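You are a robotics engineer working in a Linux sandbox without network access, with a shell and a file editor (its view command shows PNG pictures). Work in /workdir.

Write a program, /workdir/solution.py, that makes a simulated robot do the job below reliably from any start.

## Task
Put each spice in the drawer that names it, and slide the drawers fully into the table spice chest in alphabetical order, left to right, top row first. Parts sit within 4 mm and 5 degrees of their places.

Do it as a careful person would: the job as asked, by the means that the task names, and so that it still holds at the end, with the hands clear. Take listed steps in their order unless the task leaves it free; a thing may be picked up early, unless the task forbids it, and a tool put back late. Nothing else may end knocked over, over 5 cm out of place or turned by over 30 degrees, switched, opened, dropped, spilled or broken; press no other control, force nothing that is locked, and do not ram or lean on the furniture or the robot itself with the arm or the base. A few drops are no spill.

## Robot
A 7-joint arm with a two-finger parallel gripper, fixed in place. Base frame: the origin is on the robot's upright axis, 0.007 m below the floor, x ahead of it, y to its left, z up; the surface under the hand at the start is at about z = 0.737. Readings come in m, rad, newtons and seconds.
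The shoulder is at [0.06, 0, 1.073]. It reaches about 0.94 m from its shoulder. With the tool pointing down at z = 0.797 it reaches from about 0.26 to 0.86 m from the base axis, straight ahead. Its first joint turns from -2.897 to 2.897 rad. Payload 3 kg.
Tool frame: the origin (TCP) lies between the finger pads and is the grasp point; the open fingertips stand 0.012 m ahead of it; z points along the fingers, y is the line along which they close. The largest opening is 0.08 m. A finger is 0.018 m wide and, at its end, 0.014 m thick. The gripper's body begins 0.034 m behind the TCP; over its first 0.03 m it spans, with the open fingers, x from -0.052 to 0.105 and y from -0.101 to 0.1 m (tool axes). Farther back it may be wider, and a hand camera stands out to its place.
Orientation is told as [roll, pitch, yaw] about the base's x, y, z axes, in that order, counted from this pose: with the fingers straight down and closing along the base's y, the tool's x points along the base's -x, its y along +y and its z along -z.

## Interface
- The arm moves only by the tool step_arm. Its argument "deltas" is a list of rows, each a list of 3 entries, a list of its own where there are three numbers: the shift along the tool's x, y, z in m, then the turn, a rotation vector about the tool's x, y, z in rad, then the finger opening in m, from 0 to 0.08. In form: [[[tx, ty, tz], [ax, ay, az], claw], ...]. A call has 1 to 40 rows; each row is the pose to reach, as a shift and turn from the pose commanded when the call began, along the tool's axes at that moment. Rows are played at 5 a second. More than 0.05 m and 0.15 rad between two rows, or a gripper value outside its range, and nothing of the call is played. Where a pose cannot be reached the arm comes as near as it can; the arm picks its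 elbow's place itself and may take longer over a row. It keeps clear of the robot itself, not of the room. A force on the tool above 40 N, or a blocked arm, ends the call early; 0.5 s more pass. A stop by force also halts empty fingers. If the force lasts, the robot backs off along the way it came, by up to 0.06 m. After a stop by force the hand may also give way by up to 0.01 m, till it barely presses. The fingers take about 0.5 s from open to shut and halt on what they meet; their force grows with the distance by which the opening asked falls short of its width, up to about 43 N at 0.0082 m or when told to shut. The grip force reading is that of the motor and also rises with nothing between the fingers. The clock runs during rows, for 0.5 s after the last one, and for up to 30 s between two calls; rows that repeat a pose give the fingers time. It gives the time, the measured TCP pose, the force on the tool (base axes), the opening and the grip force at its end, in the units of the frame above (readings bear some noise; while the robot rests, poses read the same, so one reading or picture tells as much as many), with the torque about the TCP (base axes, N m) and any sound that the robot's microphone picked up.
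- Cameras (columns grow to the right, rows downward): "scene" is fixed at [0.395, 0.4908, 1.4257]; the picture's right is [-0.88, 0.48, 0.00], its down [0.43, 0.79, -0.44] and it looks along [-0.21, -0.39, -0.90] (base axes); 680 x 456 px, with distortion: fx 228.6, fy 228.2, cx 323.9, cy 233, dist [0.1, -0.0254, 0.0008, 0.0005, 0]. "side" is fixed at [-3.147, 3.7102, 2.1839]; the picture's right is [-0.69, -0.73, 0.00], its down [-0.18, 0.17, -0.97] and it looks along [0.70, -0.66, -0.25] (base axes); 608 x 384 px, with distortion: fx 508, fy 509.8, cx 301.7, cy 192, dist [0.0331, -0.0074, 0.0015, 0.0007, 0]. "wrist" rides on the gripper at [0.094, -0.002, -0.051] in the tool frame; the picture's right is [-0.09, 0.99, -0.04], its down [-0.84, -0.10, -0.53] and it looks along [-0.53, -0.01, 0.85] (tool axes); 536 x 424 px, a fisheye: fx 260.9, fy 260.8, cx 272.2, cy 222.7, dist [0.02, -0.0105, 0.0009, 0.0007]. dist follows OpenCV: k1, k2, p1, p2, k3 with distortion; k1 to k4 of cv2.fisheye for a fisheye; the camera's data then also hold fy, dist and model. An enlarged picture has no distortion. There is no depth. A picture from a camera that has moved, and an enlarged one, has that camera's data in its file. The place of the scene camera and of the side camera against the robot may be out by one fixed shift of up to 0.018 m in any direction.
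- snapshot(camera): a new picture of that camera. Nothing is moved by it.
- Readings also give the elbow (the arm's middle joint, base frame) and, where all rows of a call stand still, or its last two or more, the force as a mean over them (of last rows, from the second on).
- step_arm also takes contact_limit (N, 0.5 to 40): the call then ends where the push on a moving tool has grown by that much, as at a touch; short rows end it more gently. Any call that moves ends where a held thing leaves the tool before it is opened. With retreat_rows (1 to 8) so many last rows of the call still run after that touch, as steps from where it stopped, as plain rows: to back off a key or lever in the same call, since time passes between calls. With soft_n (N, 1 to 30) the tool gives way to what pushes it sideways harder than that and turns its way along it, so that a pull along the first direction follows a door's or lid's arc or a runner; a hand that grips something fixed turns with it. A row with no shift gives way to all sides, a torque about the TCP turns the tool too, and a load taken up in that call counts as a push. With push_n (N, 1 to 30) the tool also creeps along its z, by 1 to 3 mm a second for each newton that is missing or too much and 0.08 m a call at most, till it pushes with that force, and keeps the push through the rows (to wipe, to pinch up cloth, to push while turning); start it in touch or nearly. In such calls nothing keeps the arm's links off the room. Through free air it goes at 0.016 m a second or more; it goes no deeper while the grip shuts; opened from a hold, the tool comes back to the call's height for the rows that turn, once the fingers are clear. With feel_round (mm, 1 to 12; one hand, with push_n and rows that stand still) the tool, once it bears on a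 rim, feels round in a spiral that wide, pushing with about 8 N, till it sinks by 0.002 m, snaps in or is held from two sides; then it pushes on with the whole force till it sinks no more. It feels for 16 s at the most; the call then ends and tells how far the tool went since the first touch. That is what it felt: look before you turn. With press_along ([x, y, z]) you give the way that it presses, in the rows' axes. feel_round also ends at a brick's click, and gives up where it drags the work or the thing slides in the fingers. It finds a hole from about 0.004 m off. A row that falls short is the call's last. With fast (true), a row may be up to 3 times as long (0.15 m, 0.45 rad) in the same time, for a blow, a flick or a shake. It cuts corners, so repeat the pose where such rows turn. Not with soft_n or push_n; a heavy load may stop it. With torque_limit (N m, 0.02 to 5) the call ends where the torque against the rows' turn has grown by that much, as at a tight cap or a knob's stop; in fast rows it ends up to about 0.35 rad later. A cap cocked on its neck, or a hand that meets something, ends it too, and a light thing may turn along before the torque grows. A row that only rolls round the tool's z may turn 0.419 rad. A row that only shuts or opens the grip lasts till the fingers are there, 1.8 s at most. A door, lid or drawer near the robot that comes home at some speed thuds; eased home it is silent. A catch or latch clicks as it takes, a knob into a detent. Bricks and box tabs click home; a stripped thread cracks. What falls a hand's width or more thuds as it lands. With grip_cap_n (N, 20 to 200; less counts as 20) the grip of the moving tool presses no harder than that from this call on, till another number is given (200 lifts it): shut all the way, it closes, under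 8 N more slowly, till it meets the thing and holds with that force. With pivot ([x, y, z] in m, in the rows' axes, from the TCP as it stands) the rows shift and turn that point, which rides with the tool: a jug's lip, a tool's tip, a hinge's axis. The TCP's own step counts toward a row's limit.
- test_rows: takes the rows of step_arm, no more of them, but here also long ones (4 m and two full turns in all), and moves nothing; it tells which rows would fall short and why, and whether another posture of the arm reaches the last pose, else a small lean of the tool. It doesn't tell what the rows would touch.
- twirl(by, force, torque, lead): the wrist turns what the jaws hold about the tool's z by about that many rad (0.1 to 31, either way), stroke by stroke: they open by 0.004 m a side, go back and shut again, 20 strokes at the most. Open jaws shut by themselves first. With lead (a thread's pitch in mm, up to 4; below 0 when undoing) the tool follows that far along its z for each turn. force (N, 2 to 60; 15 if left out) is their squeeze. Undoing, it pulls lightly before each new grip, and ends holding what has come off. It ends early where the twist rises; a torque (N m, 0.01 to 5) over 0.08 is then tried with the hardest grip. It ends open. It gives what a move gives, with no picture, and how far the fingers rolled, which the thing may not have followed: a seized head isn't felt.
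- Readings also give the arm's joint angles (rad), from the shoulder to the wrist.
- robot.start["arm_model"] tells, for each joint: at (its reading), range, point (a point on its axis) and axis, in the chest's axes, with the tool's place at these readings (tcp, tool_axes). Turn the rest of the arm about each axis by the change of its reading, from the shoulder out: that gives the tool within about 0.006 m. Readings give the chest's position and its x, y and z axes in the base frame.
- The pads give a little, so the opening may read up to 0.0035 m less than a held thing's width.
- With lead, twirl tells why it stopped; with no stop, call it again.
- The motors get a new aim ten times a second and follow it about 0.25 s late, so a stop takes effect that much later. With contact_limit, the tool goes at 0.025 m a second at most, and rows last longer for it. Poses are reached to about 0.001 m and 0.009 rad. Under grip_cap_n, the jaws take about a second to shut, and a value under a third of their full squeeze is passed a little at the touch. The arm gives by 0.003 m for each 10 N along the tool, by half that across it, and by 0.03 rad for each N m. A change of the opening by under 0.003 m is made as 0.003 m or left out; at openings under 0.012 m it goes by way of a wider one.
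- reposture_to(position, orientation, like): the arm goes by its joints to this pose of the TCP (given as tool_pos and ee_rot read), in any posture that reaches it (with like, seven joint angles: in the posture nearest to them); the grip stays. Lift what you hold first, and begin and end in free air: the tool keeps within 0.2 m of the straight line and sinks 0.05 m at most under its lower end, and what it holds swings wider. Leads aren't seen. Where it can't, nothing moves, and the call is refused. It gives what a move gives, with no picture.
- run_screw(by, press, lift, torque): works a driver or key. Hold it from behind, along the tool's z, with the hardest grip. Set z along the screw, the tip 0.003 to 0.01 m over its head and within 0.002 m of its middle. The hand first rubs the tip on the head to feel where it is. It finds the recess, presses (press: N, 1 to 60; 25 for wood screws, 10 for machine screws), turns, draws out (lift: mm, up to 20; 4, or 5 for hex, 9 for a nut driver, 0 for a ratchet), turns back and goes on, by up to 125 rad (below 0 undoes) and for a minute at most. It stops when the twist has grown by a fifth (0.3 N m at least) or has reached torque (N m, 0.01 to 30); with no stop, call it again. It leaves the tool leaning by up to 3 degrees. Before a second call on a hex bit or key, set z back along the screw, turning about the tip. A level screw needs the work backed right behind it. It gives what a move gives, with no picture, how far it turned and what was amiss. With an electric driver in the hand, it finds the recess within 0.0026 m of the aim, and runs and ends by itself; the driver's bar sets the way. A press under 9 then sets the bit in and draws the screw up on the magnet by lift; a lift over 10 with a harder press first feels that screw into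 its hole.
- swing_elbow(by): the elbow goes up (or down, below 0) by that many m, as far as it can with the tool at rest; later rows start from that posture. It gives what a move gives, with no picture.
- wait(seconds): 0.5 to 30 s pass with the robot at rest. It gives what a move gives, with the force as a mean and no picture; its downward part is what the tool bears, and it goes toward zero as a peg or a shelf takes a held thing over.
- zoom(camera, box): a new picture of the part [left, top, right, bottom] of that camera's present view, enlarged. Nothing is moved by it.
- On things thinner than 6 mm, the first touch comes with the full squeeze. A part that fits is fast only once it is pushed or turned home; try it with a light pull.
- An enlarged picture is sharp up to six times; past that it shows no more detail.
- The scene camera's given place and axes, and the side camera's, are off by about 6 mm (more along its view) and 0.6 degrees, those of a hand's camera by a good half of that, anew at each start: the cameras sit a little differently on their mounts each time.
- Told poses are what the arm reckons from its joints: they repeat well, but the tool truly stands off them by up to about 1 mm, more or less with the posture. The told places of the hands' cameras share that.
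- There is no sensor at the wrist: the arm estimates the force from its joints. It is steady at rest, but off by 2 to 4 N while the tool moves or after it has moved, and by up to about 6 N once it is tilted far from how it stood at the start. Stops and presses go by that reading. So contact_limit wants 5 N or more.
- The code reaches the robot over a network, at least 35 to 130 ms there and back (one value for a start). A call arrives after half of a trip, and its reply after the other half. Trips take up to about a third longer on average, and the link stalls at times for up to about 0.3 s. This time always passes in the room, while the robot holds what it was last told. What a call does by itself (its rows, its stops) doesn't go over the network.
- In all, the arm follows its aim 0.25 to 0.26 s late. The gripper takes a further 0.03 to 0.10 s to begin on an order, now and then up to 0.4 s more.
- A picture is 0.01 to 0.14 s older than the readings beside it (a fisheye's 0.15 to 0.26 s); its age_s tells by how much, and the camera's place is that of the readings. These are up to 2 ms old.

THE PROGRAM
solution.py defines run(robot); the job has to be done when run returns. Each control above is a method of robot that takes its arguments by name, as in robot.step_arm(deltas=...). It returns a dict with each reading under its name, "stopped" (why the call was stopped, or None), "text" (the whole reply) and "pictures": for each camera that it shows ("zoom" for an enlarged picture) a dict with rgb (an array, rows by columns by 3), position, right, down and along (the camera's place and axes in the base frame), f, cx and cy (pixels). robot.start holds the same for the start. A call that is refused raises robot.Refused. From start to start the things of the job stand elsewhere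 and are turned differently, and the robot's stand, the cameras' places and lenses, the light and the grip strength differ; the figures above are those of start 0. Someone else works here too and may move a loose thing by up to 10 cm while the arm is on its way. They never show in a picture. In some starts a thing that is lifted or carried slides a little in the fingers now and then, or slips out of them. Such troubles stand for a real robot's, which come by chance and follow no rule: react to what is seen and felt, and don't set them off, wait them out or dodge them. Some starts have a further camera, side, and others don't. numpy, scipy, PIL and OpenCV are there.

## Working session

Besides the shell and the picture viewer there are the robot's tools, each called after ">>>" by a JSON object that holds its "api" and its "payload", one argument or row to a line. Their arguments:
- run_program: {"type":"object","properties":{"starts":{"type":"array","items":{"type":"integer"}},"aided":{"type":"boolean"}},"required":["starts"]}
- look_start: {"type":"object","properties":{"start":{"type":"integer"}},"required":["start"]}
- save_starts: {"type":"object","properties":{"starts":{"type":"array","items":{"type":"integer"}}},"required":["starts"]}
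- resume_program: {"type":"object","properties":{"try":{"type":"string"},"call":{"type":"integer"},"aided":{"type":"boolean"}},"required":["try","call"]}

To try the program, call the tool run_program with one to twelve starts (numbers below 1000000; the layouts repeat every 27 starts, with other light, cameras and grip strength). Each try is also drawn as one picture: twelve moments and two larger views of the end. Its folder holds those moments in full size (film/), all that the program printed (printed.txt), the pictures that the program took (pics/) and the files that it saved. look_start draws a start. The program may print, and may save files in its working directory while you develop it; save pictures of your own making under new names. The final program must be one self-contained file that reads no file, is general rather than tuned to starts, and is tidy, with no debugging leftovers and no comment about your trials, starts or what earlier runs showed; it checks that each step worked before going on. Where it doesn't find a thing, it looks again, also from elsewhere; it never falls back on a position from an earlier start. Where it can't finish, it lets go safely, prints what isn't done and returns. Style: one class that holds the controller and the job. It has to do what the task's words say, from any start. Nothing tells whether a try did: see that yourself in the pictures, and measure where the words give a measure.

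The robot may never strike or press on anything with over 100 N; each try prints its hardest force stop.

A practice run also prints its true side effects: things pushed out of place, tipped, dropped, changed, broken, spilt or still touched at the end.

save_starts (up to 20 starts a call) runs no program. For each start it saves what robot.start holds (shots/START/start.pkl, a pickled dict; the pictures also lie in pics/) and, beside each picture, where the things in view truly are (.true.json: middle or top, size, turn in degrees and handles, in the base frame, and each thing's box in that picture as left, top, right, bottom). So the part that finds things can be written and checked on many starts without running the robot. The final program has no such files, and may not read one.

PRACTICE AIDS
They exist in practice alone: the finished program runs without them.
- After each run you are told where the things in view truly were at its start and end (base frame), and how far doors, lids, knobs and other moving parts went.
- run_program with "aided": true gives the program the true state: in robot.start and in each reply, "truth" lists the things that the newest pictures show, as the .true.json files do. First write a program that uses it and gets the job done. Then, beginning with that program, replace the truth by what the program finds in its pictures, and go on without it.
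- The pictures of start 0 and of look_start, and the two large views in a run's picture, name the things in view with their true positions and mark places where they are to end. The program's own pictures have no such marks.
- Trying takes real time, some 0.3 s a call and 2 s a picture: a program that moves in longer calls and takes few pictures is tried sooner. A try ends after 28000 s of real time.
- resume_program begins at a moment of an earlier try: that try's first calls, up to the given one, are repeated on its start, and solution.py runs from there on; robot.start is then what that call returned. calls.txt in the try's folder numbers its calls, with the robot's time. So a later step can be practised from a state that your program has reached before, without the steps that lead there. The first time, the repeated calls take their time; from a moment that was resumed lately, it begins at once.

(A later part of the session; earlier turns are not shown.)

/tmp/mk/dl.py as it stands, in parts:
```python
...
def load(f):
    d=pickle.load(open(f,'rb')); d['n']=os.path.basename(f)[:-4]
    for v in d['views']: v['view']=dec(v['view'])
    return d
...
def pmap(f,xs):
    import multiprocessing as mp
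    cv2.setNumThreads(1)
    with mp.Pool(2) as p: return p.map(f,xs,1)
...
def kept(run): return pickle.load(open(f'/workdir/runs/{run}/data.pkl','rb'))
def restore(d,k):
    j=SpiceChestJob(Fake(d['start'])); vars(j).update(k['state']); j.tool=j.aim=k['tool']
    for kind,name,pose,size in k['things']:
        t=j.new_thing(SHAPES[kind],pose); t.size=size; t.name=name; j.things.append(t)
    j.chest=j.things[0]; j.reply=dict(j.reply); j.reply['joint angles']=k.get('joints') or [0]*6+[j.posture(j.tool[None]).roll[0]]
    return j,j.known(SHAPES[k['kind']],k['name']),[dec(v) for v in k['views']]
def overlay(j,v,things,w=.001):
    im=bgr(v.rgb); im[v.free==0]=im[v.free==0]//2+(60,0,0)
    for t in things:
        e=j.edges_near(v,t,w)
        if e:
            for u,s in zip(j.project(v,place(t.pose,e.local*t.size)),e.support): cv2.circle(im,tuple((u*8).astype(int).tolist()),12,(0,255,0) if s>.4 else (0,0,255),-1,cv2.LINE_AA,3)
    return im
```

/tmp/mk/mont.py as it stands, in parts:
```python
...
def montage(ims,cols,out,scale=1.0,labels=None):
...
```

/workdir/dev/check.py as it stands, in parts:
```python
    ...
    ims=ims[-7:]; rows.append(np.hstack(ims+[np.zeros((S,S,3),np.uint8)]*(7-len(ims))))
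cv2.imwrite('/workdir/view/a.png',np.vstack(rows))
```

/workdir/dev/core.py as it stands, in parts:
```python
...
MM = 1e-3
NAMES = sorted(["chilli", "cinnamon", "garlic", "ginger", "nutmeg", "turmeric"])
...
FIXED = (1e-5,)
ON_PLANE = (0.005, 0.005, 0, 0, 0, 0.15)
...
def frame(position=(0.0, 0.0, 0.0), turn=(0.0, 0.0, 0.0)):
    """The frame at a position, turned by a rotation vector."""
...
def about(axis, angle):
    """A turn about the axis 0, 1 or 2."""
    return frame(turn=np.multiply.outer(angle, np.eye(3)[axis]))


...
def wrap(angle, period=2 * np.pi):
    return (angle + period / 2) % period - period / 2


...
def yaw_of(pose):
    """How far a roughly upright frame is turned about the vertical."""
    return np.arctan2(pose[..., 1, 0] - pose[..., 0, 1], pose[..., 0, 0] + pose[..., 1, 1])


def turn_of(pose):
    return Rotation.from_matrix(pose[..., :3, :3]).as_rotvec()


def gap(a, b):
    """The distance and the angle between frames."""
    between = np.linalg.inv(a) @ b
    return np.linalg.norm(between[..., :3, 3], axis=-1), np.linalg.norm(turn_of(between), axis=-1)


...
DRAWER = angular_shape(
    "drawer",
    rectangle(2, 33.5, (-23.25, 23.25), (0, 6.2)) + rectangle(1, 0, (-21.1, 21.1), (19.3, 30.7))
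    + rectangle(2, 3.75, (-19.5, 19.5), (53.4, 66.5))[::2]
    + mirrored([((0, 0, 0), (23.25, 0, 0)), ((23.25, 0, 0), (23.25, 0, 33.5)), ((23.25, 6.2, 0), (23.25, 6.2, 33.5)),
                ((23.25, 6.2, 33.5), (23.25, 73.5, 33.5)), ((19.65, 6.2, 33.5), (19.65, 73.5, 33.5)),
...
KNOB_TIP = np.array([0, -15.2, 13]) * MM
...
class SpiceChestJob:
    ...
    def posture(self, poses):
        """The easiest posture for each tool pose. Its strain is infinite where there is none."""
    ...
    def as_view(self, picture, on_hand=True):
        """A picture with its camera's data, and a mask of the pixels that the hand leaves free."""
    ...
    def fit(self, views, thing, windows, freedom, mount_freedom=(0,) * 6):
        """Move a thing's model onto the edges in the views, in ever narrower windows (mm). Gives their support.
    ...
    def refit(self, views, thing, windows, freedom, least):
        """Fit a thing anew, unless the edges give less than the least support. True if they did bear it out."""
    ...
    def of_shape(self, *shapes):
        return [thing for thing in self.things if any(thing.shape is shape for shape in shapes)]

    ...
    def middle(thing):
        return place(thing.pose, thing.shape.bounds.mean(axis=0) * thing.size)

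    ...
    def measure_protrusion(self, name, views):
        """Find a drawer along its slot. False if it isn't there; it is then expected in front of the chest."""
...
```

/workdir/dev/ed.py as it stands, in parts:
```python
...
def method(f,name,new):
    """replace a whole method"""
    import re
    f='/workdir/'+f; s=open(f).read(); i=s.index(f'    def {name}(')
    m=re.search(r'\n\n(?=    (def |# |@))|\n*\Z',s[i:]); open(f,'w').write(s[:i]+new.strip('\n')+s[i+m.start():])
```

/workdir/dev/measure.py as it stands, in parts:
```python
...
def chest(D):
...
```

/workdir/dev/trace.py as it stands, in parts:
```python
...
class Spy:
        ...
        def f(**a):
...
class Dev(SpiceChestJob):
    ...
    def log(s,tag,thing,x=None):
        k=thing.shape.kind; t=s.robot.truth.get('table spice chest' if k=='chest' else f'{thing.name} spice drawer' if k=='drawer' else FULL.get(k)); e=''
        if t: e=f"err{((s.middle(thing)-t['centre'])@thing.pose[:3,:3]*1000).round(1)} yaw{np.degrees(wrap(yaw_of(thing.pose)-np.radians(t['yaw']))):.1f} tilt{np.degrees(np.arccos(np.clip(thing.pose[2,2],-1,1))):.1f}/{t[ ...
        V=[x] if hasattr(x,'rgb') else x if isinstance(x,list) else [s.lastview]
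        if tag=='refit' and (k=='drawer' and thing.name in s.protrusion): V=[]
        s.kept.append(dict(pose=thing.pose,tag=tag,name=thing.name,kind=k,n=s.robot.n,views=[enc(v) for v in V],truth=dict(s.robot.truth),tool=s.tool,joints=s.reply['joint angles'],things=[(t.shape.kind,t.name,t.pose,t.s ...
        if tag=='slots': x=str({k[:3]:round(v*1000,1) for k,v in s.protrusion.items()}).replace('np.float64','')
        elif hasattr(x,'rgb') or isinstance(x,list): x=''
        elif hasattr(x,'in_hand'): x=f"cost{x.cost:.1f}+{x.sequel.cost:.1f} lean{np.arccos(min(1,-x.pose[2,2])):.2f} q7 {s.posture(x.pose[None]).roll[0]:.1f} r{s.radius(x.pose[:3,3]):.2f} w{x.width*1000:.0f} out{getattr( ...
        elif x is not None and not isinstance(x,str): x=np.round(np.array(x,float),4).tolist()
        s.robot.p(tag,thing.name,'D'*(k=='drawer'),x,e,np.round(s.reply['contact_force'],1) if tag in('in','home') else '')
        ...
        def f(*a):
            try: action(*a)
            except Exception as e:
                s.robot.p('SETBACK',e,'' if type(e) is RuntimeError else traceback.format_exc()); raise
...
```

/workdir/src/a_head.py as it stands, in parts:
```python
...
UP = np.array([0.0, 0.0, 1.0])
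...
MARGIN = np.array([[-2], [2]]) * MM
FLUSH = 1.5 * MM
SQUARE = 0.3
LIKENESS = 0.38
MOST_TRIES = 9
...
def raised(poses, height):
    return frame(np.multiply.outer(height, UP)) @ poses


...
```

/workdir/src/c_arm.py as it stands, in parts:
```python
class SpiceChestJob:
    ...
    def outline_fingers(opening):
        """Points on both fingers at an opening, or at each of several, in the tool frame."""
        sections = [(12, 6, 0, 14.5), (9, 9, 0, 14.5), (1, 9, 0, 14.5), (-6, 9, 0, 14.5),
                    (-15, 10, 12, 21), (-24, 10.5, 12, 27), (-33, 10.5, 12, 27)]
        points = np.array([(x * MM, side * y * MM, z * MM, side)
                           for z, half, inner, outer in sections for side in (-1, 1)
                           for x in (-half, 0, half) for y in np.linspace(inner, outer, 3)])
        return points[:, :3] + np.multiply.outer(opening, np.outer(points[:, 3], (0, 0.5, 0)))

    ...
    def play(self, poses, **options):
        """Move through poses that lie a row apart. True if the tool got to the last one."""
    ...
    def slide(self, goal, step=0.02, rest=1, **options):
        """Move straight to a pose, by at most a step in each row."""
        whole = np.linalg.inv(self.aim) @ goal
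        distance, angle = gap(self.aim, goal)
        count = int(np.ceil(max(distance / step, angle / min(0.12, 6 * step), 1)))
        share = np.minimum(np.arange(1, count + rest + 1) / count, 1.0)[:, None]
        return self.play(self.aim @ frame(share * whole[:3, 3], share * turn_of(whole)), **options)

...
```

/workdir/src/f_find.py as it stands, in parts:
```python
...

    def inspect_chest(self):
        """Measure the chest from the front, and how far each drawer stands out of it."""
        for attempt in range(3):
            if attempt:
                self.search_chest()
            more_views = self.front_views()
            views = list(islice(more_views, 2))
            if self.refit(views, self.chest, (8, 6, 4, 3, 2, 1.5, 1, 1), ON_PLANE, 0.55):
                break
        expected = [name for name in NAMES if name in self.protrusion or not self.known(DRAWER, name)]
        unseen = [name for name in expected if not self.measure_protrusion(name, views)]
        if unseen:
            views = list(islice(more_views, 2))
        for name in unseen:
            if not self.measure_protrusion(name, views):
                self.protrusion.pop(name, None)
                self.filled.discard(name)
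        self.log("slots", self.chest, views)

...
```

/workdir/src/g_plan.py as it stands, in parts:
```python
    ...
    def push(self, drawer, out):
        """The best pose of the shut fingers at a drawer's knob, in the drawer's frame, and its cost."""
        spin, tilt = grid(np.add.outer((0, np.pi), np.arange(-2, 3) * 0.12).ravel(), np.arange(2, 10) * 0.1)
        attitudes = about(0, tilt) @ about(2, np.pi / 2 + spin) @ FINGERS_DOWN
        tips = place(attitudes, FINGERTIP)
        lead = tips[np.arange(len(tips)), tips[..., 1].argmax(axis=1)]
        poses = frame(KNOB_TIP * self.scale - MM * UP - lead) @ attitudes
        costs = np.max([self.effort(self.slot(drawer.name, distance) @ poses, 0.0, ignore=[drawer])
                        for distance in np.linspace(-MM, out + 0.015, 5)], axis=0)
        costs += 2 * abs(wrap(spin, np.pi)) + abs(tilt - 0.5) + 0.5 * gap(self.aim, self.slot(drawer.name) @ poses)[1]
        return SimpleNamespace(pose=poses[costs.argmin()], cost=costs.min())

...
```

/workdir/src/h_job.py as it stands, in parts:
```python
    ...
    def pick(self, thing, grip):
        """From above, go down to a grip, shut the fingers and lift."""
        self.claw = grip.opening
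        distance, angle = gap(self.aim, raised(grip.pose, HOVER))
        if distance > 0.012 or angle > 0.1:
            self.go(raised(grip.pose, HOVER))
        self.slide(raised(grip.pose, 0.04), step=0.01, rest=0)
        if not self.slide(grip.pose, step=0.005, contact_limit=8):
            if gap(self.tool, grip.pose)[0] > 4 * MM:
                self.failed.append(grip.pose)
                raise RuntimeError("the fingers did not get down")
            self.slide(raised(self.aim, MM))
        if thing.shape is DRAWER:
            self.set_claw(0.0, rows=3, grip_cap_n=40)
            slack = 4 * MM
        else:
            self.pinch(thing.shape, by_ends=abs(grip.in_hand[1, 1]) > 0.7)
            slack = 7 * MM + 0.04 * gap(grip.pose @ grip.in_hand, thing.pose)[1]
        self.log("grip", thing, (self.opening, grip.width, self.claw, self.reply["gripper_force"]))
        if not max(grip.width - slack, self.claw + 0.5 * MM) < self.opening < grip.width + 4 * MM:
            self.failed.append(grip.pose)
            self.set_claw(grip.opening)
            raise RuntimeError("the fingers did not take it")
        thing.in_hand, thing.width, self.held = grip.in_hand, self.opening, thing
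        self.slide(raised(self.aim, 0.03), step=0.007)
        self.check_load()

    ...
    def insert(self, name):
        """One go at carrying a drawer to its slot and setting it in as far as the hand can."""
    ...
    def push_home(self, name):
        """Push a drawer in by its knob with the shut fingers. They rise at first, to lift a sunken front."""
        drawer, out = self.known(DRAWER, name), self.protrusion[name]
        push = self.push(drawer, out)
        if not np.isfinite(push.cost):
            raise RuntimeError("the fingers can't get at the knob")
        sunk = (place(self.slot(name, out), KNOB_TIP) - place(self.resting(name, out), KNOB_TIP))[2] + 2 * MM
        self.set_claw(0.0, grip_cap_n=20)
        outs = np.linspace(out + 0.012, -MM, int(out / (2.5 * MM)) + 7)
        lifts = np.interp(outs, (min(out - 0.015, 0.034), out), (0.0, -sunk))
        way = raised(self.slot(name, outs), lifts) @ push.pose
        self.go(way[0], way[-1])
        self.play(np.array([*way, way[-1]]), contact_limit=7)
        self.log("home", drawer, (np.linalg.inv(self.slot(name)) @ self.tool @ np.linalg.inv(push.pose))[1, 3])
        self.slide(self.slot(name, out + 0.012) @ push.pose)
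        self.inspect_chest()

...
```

```bash
cd /workdir && cat dev/core.py | head -20; cat > dev/t85.py <<'E'
from dl import *
d=kept('044_start85'); k=[k for k in d['kept'] if k['tag']=='boards'][0]
j,t,V=restore(d,k); j.things=[j.chest]
print(len(V),[round(j.fit([v],j.chest,(1,),FIXED),2) for v in V])
ims=[overlay(j,v,[j.chest]) for v in V[-7:]]
k2=[k for k in d['kept'] if k['tag']=='slots'][0]; j2,_,V2=restore(d,k2)
ims+=[overlay(j2,v,[j2.chest]) for v in V2]
montage([(255*(i/255)**.6).astype(np.uint8) for i in ims],3,'view/a.png',.62,[str(i) for i in range(len(ims))])
def rep(tag,s): print(tag,round(s,3),j.chest.pose[:3,3],j.chest.size[0],j.mount_error[:3,3]*1000,turn_of(j.mount_error)*1000,[round(j.fit([v],j.chest,(1,),FIXED),2) for v in V[-7:]+V2])
freedom=(0.02, 0.02, 0.02, 0, 0, 0.2, 0.04); mf=(0.004,) * 3 + (0.008,) * 3
rep('now',j.fit(V,j.chest,(1,),FIXED))
for w in ((3,3,3,2,2,1.5,1,1),(5,5,4,4,3,3,3,2,2,1.5,1,1),(2,2,2,2,2,2,1.5,1.5,1,1)):
    rep(w,j.fit(V,j.chest,w,freedom,mf))
rep('close only',j.fit(V[-7:],j.chest,(5,4,3,3,2,2,1.5,1,1),freedom,mf))
print(d['kept'][-1]['truth']['table spice chest'])
E
python dev/t85.py | sed 's/np.float64//g'
```

```text
"""Fill six spice drawers and slide them into the spice chest in alphabetical order."""

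from collections import Counter
from itertools import islice, product, takewhile
from types import SimpleNamespace

import cv2
import numpy as np
from scipy import fft, ndimage, signal
from scipy.spatial import ConvexHull
from scipy.spatial.transform import Rotation

MM = 1e-3
NAMES = sorted(["chilli", "cinnamon", "garlic", "ginger", "nutmeg", "turmeric"])
UP = np.array([0.0, 0.0, 1.0])
FINGERS_DOWN = np.diag([-1.0, 1.0, -1.0, 1.0])
EASY_POSTURE = (-0.2, 0.0, 2.3, 0.0, 1.04)
HAND_BODY = np.array([(-0.021, -0.103, -0.135), (0.021, 0.103, -0.034)])
FINGERTIP = np.array([(-9, 0, 9), (-6, 0, 12), (6, 0, 12), (9, 0, 9)]) * MM
FINGER_THICKNESS = 14.5 * MM
9 [0.0, (0.71), (0.62), (0.59), (0.12), (0.75), (0.71), (0.73), (0.63)]
now 0.68 [ 0.7076 -0.0081  0.723 ] 1.003303011447615 [ 0.7718  0.847  -3.3114] [-0.4712  6.3321 -0.1918] [(0.62), (0.59), (0.12), (0.75), (0.71), (0.73), (0.63), (0.73), (0.32)]
(3, 3, 3, 2, 2, 1.5, 1, 1) 0.701 [ 0.7073 -0.0064  0.7213] 1.0007328660122745 [ 1.5599  1.9495 -0.7644] [-1.2966  4.3995 -2.3616] [(0.66), (0.66), (0.1), (0.74), (0.76), (0.74), (0.63), (0.22), (0.25)]
(5, 5, 4, 4, 3, 3, 3, 2, 2, 1.5, 1, 1) 0.702 [ 0.7073 -0.0063  0.721 ] 1.0006175696105966 [ 1.5696  2.0044 -0.5081] [-1.2553  4.3884 -2.4476] [(0.66), (0.66), (0.11), (0.74), (0.76), (0.74), (0.63), (0.21), (0.23)]
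(2, 2, 2, 2, 2, 2, 1.5, 1.5, 1, 1) 0.703 [ 0.7073 -0.0063  0.721 ] 1.0005927779487993 [ 1.6022  2.0146 -0.501 ] [-1.2181  4.3652 -2.4278] [(0.66), (0.67), (0.11), (0.74), (0.76), (0.74), (0.63), (0.21), (0.23)]
close only 0.695 [ 0.7073 -0.0067  0.7206] 1.0028550625586894 [ 1.8847  1.6196 -0.5465] [-0.6336  3.5007 -1.4619] [(0.66), (0.66), (0.09), (0.75), (0.78), (0.73), (0.62), (0.23), (0.24)]
{'name': 'table spice chest', 'centre': [0.708, -0.008, 0.783], 'size': [0.191, 0.098, 0.12], 'yaw': -89.0, 'tilt': 0, 'foot_top_z': [0.723, 0.843], 'n': 736}
```

View /workdir/view/a.png

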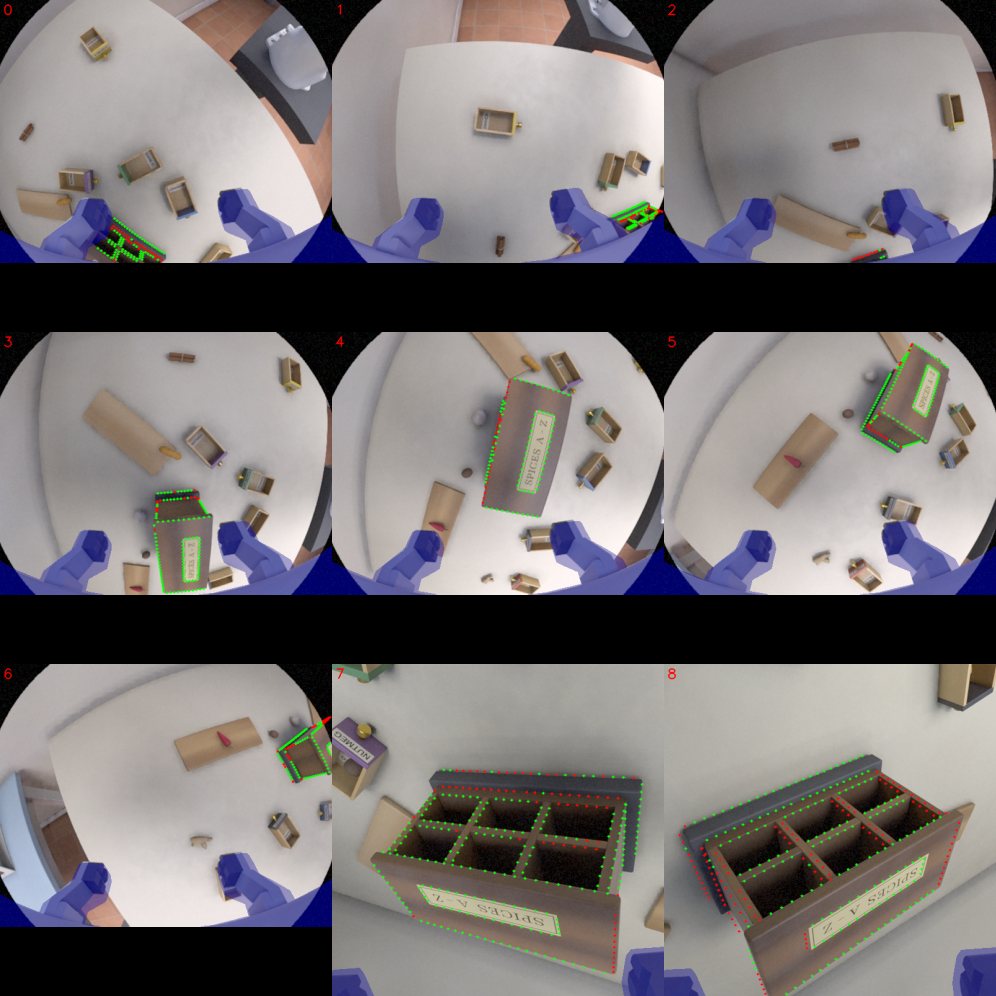

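```bash
cd /workdir && sed -n 225,258p src/f_find.py; cat > dev/t85.py <<'E'
from dl import *
import json
def pics(run):
    L=[l.split() for l in open(f'runs/{run}/calls.txt')]
    P=sorted((p for p in glob.glob(f'runs/{run}/pics/*.png') if '/000_' not in p),key=lambda p:int(p.split('/')[-1].split('_')[0]))
    return dict(zip([int(l[0]) for l in L if l[3] in('zoom','snapshot')],P))
def view(j,p):
    c=json.load(open(p[:-3]+'json')); c['rgb']=np.ascontiguousarray(cv2.imread(p)[...,::-1])
    axes=np.stack([c["right"],c["down"],c["along"]],axis=1)
    j.tool=frame(c["position"],Rotation.from_matrix(axes).as_rotvec())@np.linalg.inv(j.mount); j.opening=.08
    return j.as_view(c)
if __name__=='__main__':
    run='044_start85'; d=kept(run); k=[k for k in d['kept'] if k['tag']=='boards'][0]
    j,t,V=restore(d,k); j.things=[j.chest]
    P=pics(run); Z=[view(j,p) for n,p in P.items() if n<=k['n'] and 'zoom' in p]
    print([round(j.fit([v],j.chest,(1,),FIXED),2) for v in Z])
    montage([(255*(overlay(j,v,[j.chest])/255)**.6).astype(np.uint8) for v in Z],3,'view/a.png',.62,[str(i) for i in range(len(Z))])
E
python dev/t85.py | sed 's/np.float64//g'
```

```text
    def clutter(self, drawer, view):
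        """How much a drawer's floor shows of red patches and of slanting shades. An empty one shows little."""
        floor = drawer.pose @ frame(FLOOR_MIDDLE * self.scale)
        tone = np.log(self.flatten(view, floor, np.array([18, 32]) * MM * self.scale, 0.5 * MM * self.scale)[0] + 12.0)
        slanting = 720 * ndimage.gaussian_filter(tone, (6, 6, 0), order=(1, 1, 0))
        redness = ndimage.gaussian_filter(tone[..., 0] - tone[..., 1], 5)
        return np.sqrt(dot(slanting, slanting).mean()) + 3 * np.ptp(np.percentile(redness, (35, 90)))

    def spice_inside(self, drawer, view):
        """A drawer's spice as it best fits on its floor in a close picture from above, with the room at its ends."""
        cavity, free = CAVITY * self.scale, np.zeros_like(view.free)
        corners = self.project(view, place(drawer.pose, box_skin(*cavity, 1)))
        cv2.fillConvexPoly(free, cv2.convexHull(corners.astype(np.int32)), 1)
        brightened = SimpleNamespace(**{**vars(view), "rgb": np.sqrt(view.rgb * np.float32(255)), "free": free})
        found = self.spot(SPICES[drawer.name], [self.with_slopes(brightened)],
                          drawer.pose @ frame(FLOOR_MIDDLE * self.scale), np.ptp(cavity, axis=0)[:2] / 2, 3)
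        for spice in found:
            body = place(np.linalg.inv(drawer.pose) @ spice.pose, np.vstack(spice.shape.parts) * spice.size)
            side_room, spice.end_room, _ = np.minimum(body - cavity[0], cavity[1] - body).min(axis=0)
            spice.score += 50 * min(min(side_room, spice.end_room) + 2 * MM, 0) - self.off_colour(view, spice) / 2
        spice = max(found, key=lambda thing: thing.score)
        self.log("inside", spice, (spice.score, self.clutter(drawer, view), spice.end_room))
        return spice

    def front_views(self):
        """Yield close pictures of the chest's front from one side after another, taken with the fingers open."""
        face, inward = place(self.chest.pose, SLOTS.mean(axis=0) + 0.017 * UP), yaw_of(self.chest.pose) + np.pi / 2
        for side, rise in ((-0.55, 0.65), (0.55, 0.65), (0, 0.5), (0, 0.9), (-0.7, 1.0), (0.7, 1.0)):
            if self.go_look(face, face + 0.25 * (UP * np.sin(rise) - heading(inward + side) * np.cos(rise))):
                if self.claw < WIDE_OPEN:
                    self.set_claw(WIDE_OPEN)
                yield self.close_up(face, 0.12)

[(0.59), (0.79), (0.68), (0.57), (0.72), (0.74), (0.7)]
```

View /workdir/view/a.png

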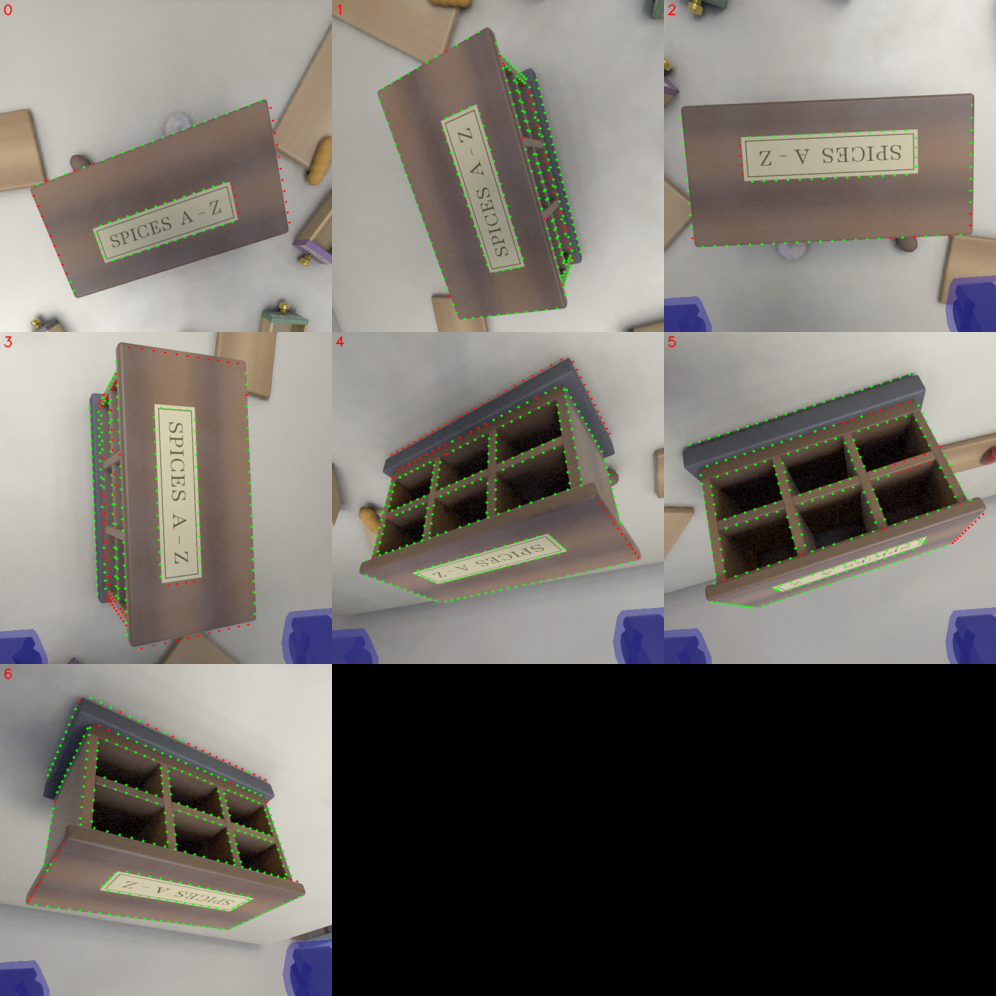

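```bash
cd /workdir && cat > dev/align.py <<'E'
from dl import *
def align(j,v):
    pose=j.chest.pose
    s=j.fit([v],j.chest,(4,3,2,1.5,1,1),(2*MM,2*MM,2*MM,0,0,0.01))
    v.told,j.chest.pose=pose@np.linalg.inv(j.chest.pose)@v.told,pose
    return s
def one(run):
    d=kept(run); out=[]; rng=np.random.default_rng(0)
    for k in [k for k in d['kept'] if k['tag']=='slots'][1::3]:
        j,_,V=restore(d,k); tr=k['truth']; c=tr['table spice chest']
        if len(V)<2: continue
        names=[n for n in NAMES if abs(tr[n+' spice drawer']['centre'][2]-j.table)>.035]
        def meas():
            R=[]
            for n in names:
                sc=[]; j.log=lambda tag,t,x=None: sc.append(x)
                ok=j.measure_protrusion(n,V)
                true=-(np.subtract(tr[n+' spice drawer']['centre'],c['centre'])@j.chest.pose[:3,1])
                R.append((sc[-1],(j.protrusion[n]-true)*1000 if ok else np.nan,true*1000,j.protrusion.get(n,np.nan)*1000))
            return R
        joint=j.fit(V,j.chest,(1,),FIXED); a=meas(); told=[v.told for v in V]; p0=j.chest.pose
        s=[align(j,v) for v in V]; b=meas()
        false=[]
        for sh in ((0.056,0,0),(0.028,0,0),(*rng.uniform(-.06,.06,2),0)):
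            for v,t in zip(V,told): v.told=t
            j.chest.pose=p0@frame(sh); js=j.fit(V,j.chest,(8,6,4,3,2,1.5,1,1),ON_PLANE)
            if gap(j.chest.pose,p0)[0]>.005: false.append((js,np.mean([align(j,v) for v in V])))
        out.append(dict(run=run,n=k['n'],joint=joint,s=s,a=a,b=b,false=false))
    return out
R=sum(pmap(one,[f.split('/')[1] for f in sorted(glob.glob('runs/04[014]*/data.pkl')+glob.glob('runs/036_start50/data.pkl'))]),[])
pickle.dump(R,open('cache/align.pkl','wb'))
q=lambda x:np.nanpercentile(x,(0,1,5,50,95,99,100)).round(2)
print(len(R),'joint',q([r['joint'] for r in R]),'\nsingle mean',q([np.mean(r['s']) for r in R]),'\nsingle min',q([min(r['s']) for r in R]))
F=np.array(sum((r['false'] for r in R),[])); print('false joint',q(F[:,0]),'\nfalse single mean',q(F[:,1]))
for key in 'ab':
    A=np.array(sum((r[key] for r in R),[])); print(key,'score',q(A[:,0]),'\n  err',q(A[:,1]),'\n  home',q(A[A[:,2]<14,3]))
E
time python dev/align.py
```

```text
92 joint [0.59 0.59 0.62 0.75 0.81 0.84 0.86] 
single mean [0.67 0.68 0.71 0.79 0.86 0.88 0.88] 
single min [0.66 0.67 0.68 0.77 0.85 0.86 0.86]
false joint [0.08 0.09 0.11 0.39 0.52 0.56 0.62] 
false single mean [0.12 0.13 0.15 0.42 0.56 0.6  0.64]
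a score [0.6  0.64 0.71 0.83 0.92 0.93 0.95] 
  err [-51.3  -40.64 -11.99 -10.58  -9.43   6.72 213.69] 
  home [-0.76 -0.7  -0.53  0.07  0.75  1.08 31.88]
b score [0.69 0.71 0.74 0.85 0.93 0.95 0.96] 
  err [-51.57 -41.1  -12.14 -10.73  -9.77   6.32 213.75] 
  home [-0.66 -0.58 -0.35 -0.1   0.23  0.41 31.94]
real	1m54.416s
user	3m39.140s
sys	0m0.447s
```

```bash
cd /workdir && cat dev/ed.py dev/build.sh dev/final.sh; python - <<'E'
import re
def sub(f,a,b):
    s=open(f).read(); assert s.count(a)==1,(f,a,s.count(a)); open(f,'w').write(s.replace(a,b))
sub('src/f_find.py','''            if self.refit(views, self.chest, (8, 6, 4, 3, 2, 1.5, 1, 1), ON_PLANE, 0.55):
                break
''','''            if self.refit(views, self.chest, (8, 6, 4, 3, 2), ON_PLANE, 0.4) and self.align(views) > 0.6:
                break
''')
sub('src/f_find.py','''    def inspect_chest(self):''','''    def align(self, views):
        """Fit the chest to each view alone, put it at the mean and shift the cameras to suit. Gives the mean support.

        A camera's told place is a little off, more or less with the arm's posture.
        """
        pose, scores, fitted = self.chest.pose, [], []
        for view in views:
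            self.chest.pose = pose
            scores.append(self.fit([view], self.chest, (4, 3, 2, 1.5, 1, 1), ON_PLANE))
            fitted.append(self.chest.pose)
        mean = np.mean(fitted, axis=0)
        self.chest.pose = frame(mean[:3, 3]) @ about(2, yaw_of(mean))
        for view, seen in zip(views, fitted):
            view.told = self.chest.pose @ np.linalg.inv(seen) @ view.told
        self.log("align", self.chest, tuple(scores))
        return np.mean(scores)

    def inspect_chest(self):''')
E
dev/build.sh dev/trace.py; cat > dev/align.py <<'E'
from dl import *
def one(run):
    d=kept(run); out=[]; rng=np.random.default_rng(0)
    for k in [k for k in d['kept'] if k['tag']=='slots'][1::3]:
        j,_,V=restore(d,k); tr=k['truth']; c=tr['table spice chest']; j.log=lambda *a:0
        if len(V)<2: continue
        names=[t.name for t in j.of_shape(DRAWER) if t.pose[2,3]-j.table>.02]
        def meas():
            R=[]
            for n in names:
                sc=[]; j.log=lambda tag,t,x=None: sc.append(x)
                ok=j.measure_protrusion(n,V); R.append((sc[-1],j.protrusion.get(n,np.nan)*1000))
            return R
        def err(): return np.r_[((j.middle(j.chest)-c['centre'])@j.chest.pose[:3,:3]*1000)[:2],np.degrees(wrap(yaw_of(j.chest.pose)-np.radians(c['yaw'])))]
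        e0=err(); a=meas(); told=[v.told for v in V]; p0=j.chest.pose
        joint=j.fit(V,j.chest,(8,6,4,3,2),ON_PLANE); s=j.align(V); e1=err(); b=meas()
        false=[]
        for sh in ((0.056,0,0),(0.028,0,0),(*rng.uniform(-.06,.06,2),0)):
            for v,t in zip(V,told): v.told=t
            j.chest.pose=p0@frame(sh); js=j.fit(V,j.chest,(8,6,4,3,2),ON_PLANE); al=j.align(V)
            if gap(j.chest.pose,p0)[0]>.005: false.append((js,al))
        out.append(dict(run=run,n=k['n'],joint=joint,s=s,a=a,b=b,false=false,e0=e0,e1=e1))
    return out
R=sum(pmap(one,[f.split('/')[1] for f in sorted(glob.glob('runs/04[014]*/data.pkl')+glob.glob('runs/036_start[45][07]/data.pkl'))]),[])
q=lambda x:np.nanpercentile(x,(0,1,5,50,95,99,100)).round(2)
print(len(R),'joint',q([r['joint'] for r in R]),'\nsingle mean',q([r['s'] for r in R]))
F=np.array(sum((r['false'] for r in R),[])); print('false joint',q(F[:,0]),'\nfalse single mean',q(F[:,1]))
for key in 'ab':
    A=np.array(sum((r[key] for r in R),[])); print(key,'score',q(A[:,0]),'\n  home',q(A[A[:,1]<14,1]))
for key in ('e0','e1'):
    E=np.array([r[key] for r in R]); print(key,E.mean(0),E.std(0),abs(E).max(0))
E
time python dev/align.py
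```

```text
def sub(f,a,b):
    f='/workdir/'+f; s=open(f).read(); assert s.count(a)>=1,(f,a); open(f,'w').write(s.replace(a,b,1))
def method(f,name,new):
    """replace a whole method"""
    import re
    f='/workdir/'+f; s=open(f).read(); i=s.index(f'    def {name}(')
    m=re.search(r'\n\n(?=    (def |# |@))|\n*\Z',s[i:]); open(f,'w').write(s[:i]+new.strip('\n')+s[i+m.start():])
#!/bin/bash
cd /workdir; cat src/[a-y]_*.py > dev/core.py; if [ -n "$1" ]; then cat dev/core.py "$@" > solution.py; fi
#!/bin/bash
cd /workdir; dev/build.sh; { sed '/^ *self\.log(/d' dev/core.py; printf '\n\ndef run(robot):\n    SpiceChestJob(robot).run()\n'; } > solution.py; python -m py_compile solution.py; awk 'length>120' solution.py; wc -l solution.py
97 joint [0.71 0.74 0.78 0.83 0.89 0.9  0.91] 
single mean [0.66 0.66 0.68 0.77 0.84 0.87 0.87]
false joint [0.13 0.15 0.18 0.46 0.6  0.62 0.67] 
false single mean [0.09 0.1  0.13 0.4  0.55 0.58 0.64]
a score [0.59 0.62 0.7  0.83 0.92 0.93 0.95] 
  home [-0.77 -0.72 -0.53  0.08  0.71  1.07  1.18]
b score [0.59 0.68 0.72 0.84 0.93 0.95 0.95] 
  home [-0.74 -0.66 -0.42 -0.07  0.74  1.47  1.65]
e0 [-0.1687  0.6982 -0.091 ] [0.4929 0.7581 0.3856] [1.3853 2.3527 0.6541]
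e1 [-0.2064  0.7489 -0.0712] [0.5159 0.8318 0.3825] [1.5118 3.0563 0.6494]
real	1m53.304s
user	3m37.900s
sys	0m0.584s
```

```bash
cd /workdir && python - <<'E'
import sys; sys.path.insert(0,'dev')
from ed import *
sub('src/f_find.py','''            if self.refit(views, self.chest, (8, 6, 4, 3, 2), ON_PLANE, 0.4) and self.align(views) > 0.6:
                break
''','''            if (self.refit(views, self.chest, (8, 6, 4, 3, 2, 1.5, 1, 1), ON_PLANE, 0.35)
                    and np.mean([self.align(view) for view in views]) > 0.6):
                break
''')
method('src/f_find.py','align','''    def align(self, view):
        """Correct a view's camera, whose told place errs with the arm's posture, by the chest. Gives the support."""
        pose = self.chest.pose
        score = self.fit([view], self.chest, (4, 3, 2, 1.5, 1, 1), (2 * MM, 2 * MM, 2 * MM, 0, 0, 0.01))
        view.told, self.chest.pose = pose @ np.linalg.inv(self.chest.pose) @ view.told, pose
        self.log("align", self.chest, score)
        return score
''')
sub('src/a_head.py','FINGERTIP = np.array([(-9, 0, 9), (-6, 0, 12), (6, 0, 12), (9, 0, 9)]) * MM','FINGERTIP = np.array([(-8.7, 0, 12), (0, 0, 12), (8.7, 0, 12)]) * MM')
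sub('src/c_arm.py','sections = [(12, 6, 0, 14.5), (9, 9, 0, 14.5), (1, 9, 0, 14.5), (-6, 9, 0, 14.5),','sections = [(12, 8.7, 0, 14.5), (6, 9, 0, 14.5), (0, 9, 0, 14.5), (-6, 9, 0, 14.5),')
sub('src/h_job.py','''        if not self.slide(grip.pose, step=0.005, contact_limit=8):
''','''        if not self.play(raised(grip.pose, 0.035 * np.linspace(1, 0, 15) ** 2), contact_limit=8):
''')
sub('src/h_job.py','"""From above, go down to a grip, shut the fingers and lift."""','"""From above, go down ever more slowly to a grip, shut the fingers and lift."""')
E
grep -h " home " runs/04[014]*/log.txt | awk '{print $5}' | sort -n | awk '{a[NR]=$1} END{print a[1],a[int(NR*.1)],a[int(NR/2)],a[int(NR*.9)],a[NR],NR}'
python - <<'E'
import re,glob,numpy as np
F=[];rep=0
for f in glob.glob('/workdir/runs/04[014]*/log.txt'):
    L=open(f).read().split('\n'); n=0
    for i,l in enumerate(L):
        if ' home ' in l:
            n+=1; F.append((np.hypot(*[float(x) for x in re.findall(r'\[([^\]]*)\]',l)[-1].split()][:2]),'CONTACT' in L[i-1]))
    rep+=n-6
F=np.array(F); print(len(F),'repeats',rep,'contact stops',F[:,1].mean(),'force w/o stop',np.percentile(F[F[:,1]==0,0],(10,25,50,75,90,100)))
E
grep -n "KNOB" src/b_models.py
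```

```text
-0.0029 -0.0022 -0.0013 -0.0004 0.0007 114
114 repeats 0 contact stops 0.47368421052631576 force w/o stop [1.88255849 4.12314337 5.22493143 5.94095412 7.07459961 8.79204186]
90:KNOB_TIP = np.array([0, -15.2, 13]) * MM
```

```bash
cd /workdir && python - <<'E'
import sys; sys.path.insert(0,'dev')
from ed import *
sub('src/g_plan.py','poses = frame(KNOB_TIP * self.scale - MM * UP - lead) @ attitudes','poses = frame(KNOB_TIP * self.scale - 3.5 * MM * UP - lead) @ attitudes')
sub('src/g_plan.py','np.linspace(-MM, out + 0.015, 5)','np.linspace(-OVERTRAVEL, out + 0.015, 5)')
sub('src/h_job.py','outs = np.linspace(out + 0.012, -MM, int(out / (2.5 * MM)) + 7)','outs = np.linspace(out + 0.012, -OVERTRAVEL, int(out / (2.5 * MM)) + 7)')
sub('src/a_head.py','FLUSH = 1.5 * MM\n','FLUSH = 1.5 * MM\nOVERTRAVEL = 2 * MM\n')
sub('dev/trace.py',"if tag=='refit' and (k=='drawer' and thing.name in s.protrusion): V=[]","if tag=='align' or tag=='refit' and (k=='drawer' and thing.name in s.protrusion): V=[]")
E
dev/build.sh dev/trace.py; cat dev/rep.py; df -h /workdir | tail -1
```

```text
import sys,glob,re
for f in sorted(glob.glob(f'/workdir/runs/{sys.argv[1]}*/log.txt'),key=lambda f:int(re.search(r'start(\d+)',f)[1])):
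    L=open(f).read().split('\n'); c=lambda w:sum(w in l for l in L)
    print('==',f.split('/')[-2],'unwind',c('unwind'),'test-short',c('  ?'),'aside',c('aside'),'pinch',c('pinch'))
    show=set()
    for i,l in enumerate(L):
        if 'SETB' in l: show|=set(range(i-int(sys.argv[2]) if len(sys.argv)>2 else i-2,i+1))
        elif '  !' in l and not ('CONTACT' in l and ' home ' in L[i+1] and float(L[i+1].split()[4])>-.003): show.add(i)
        elif 'unlike' in l or 'pinch' in l and float(l.split()[4])>.001: show.add(i)
    for i in sorted(show)[:24]: print(re.sub(r' +',' ',L[i])[:190])
/dev/vda        252G   13G   69G  16% /
```

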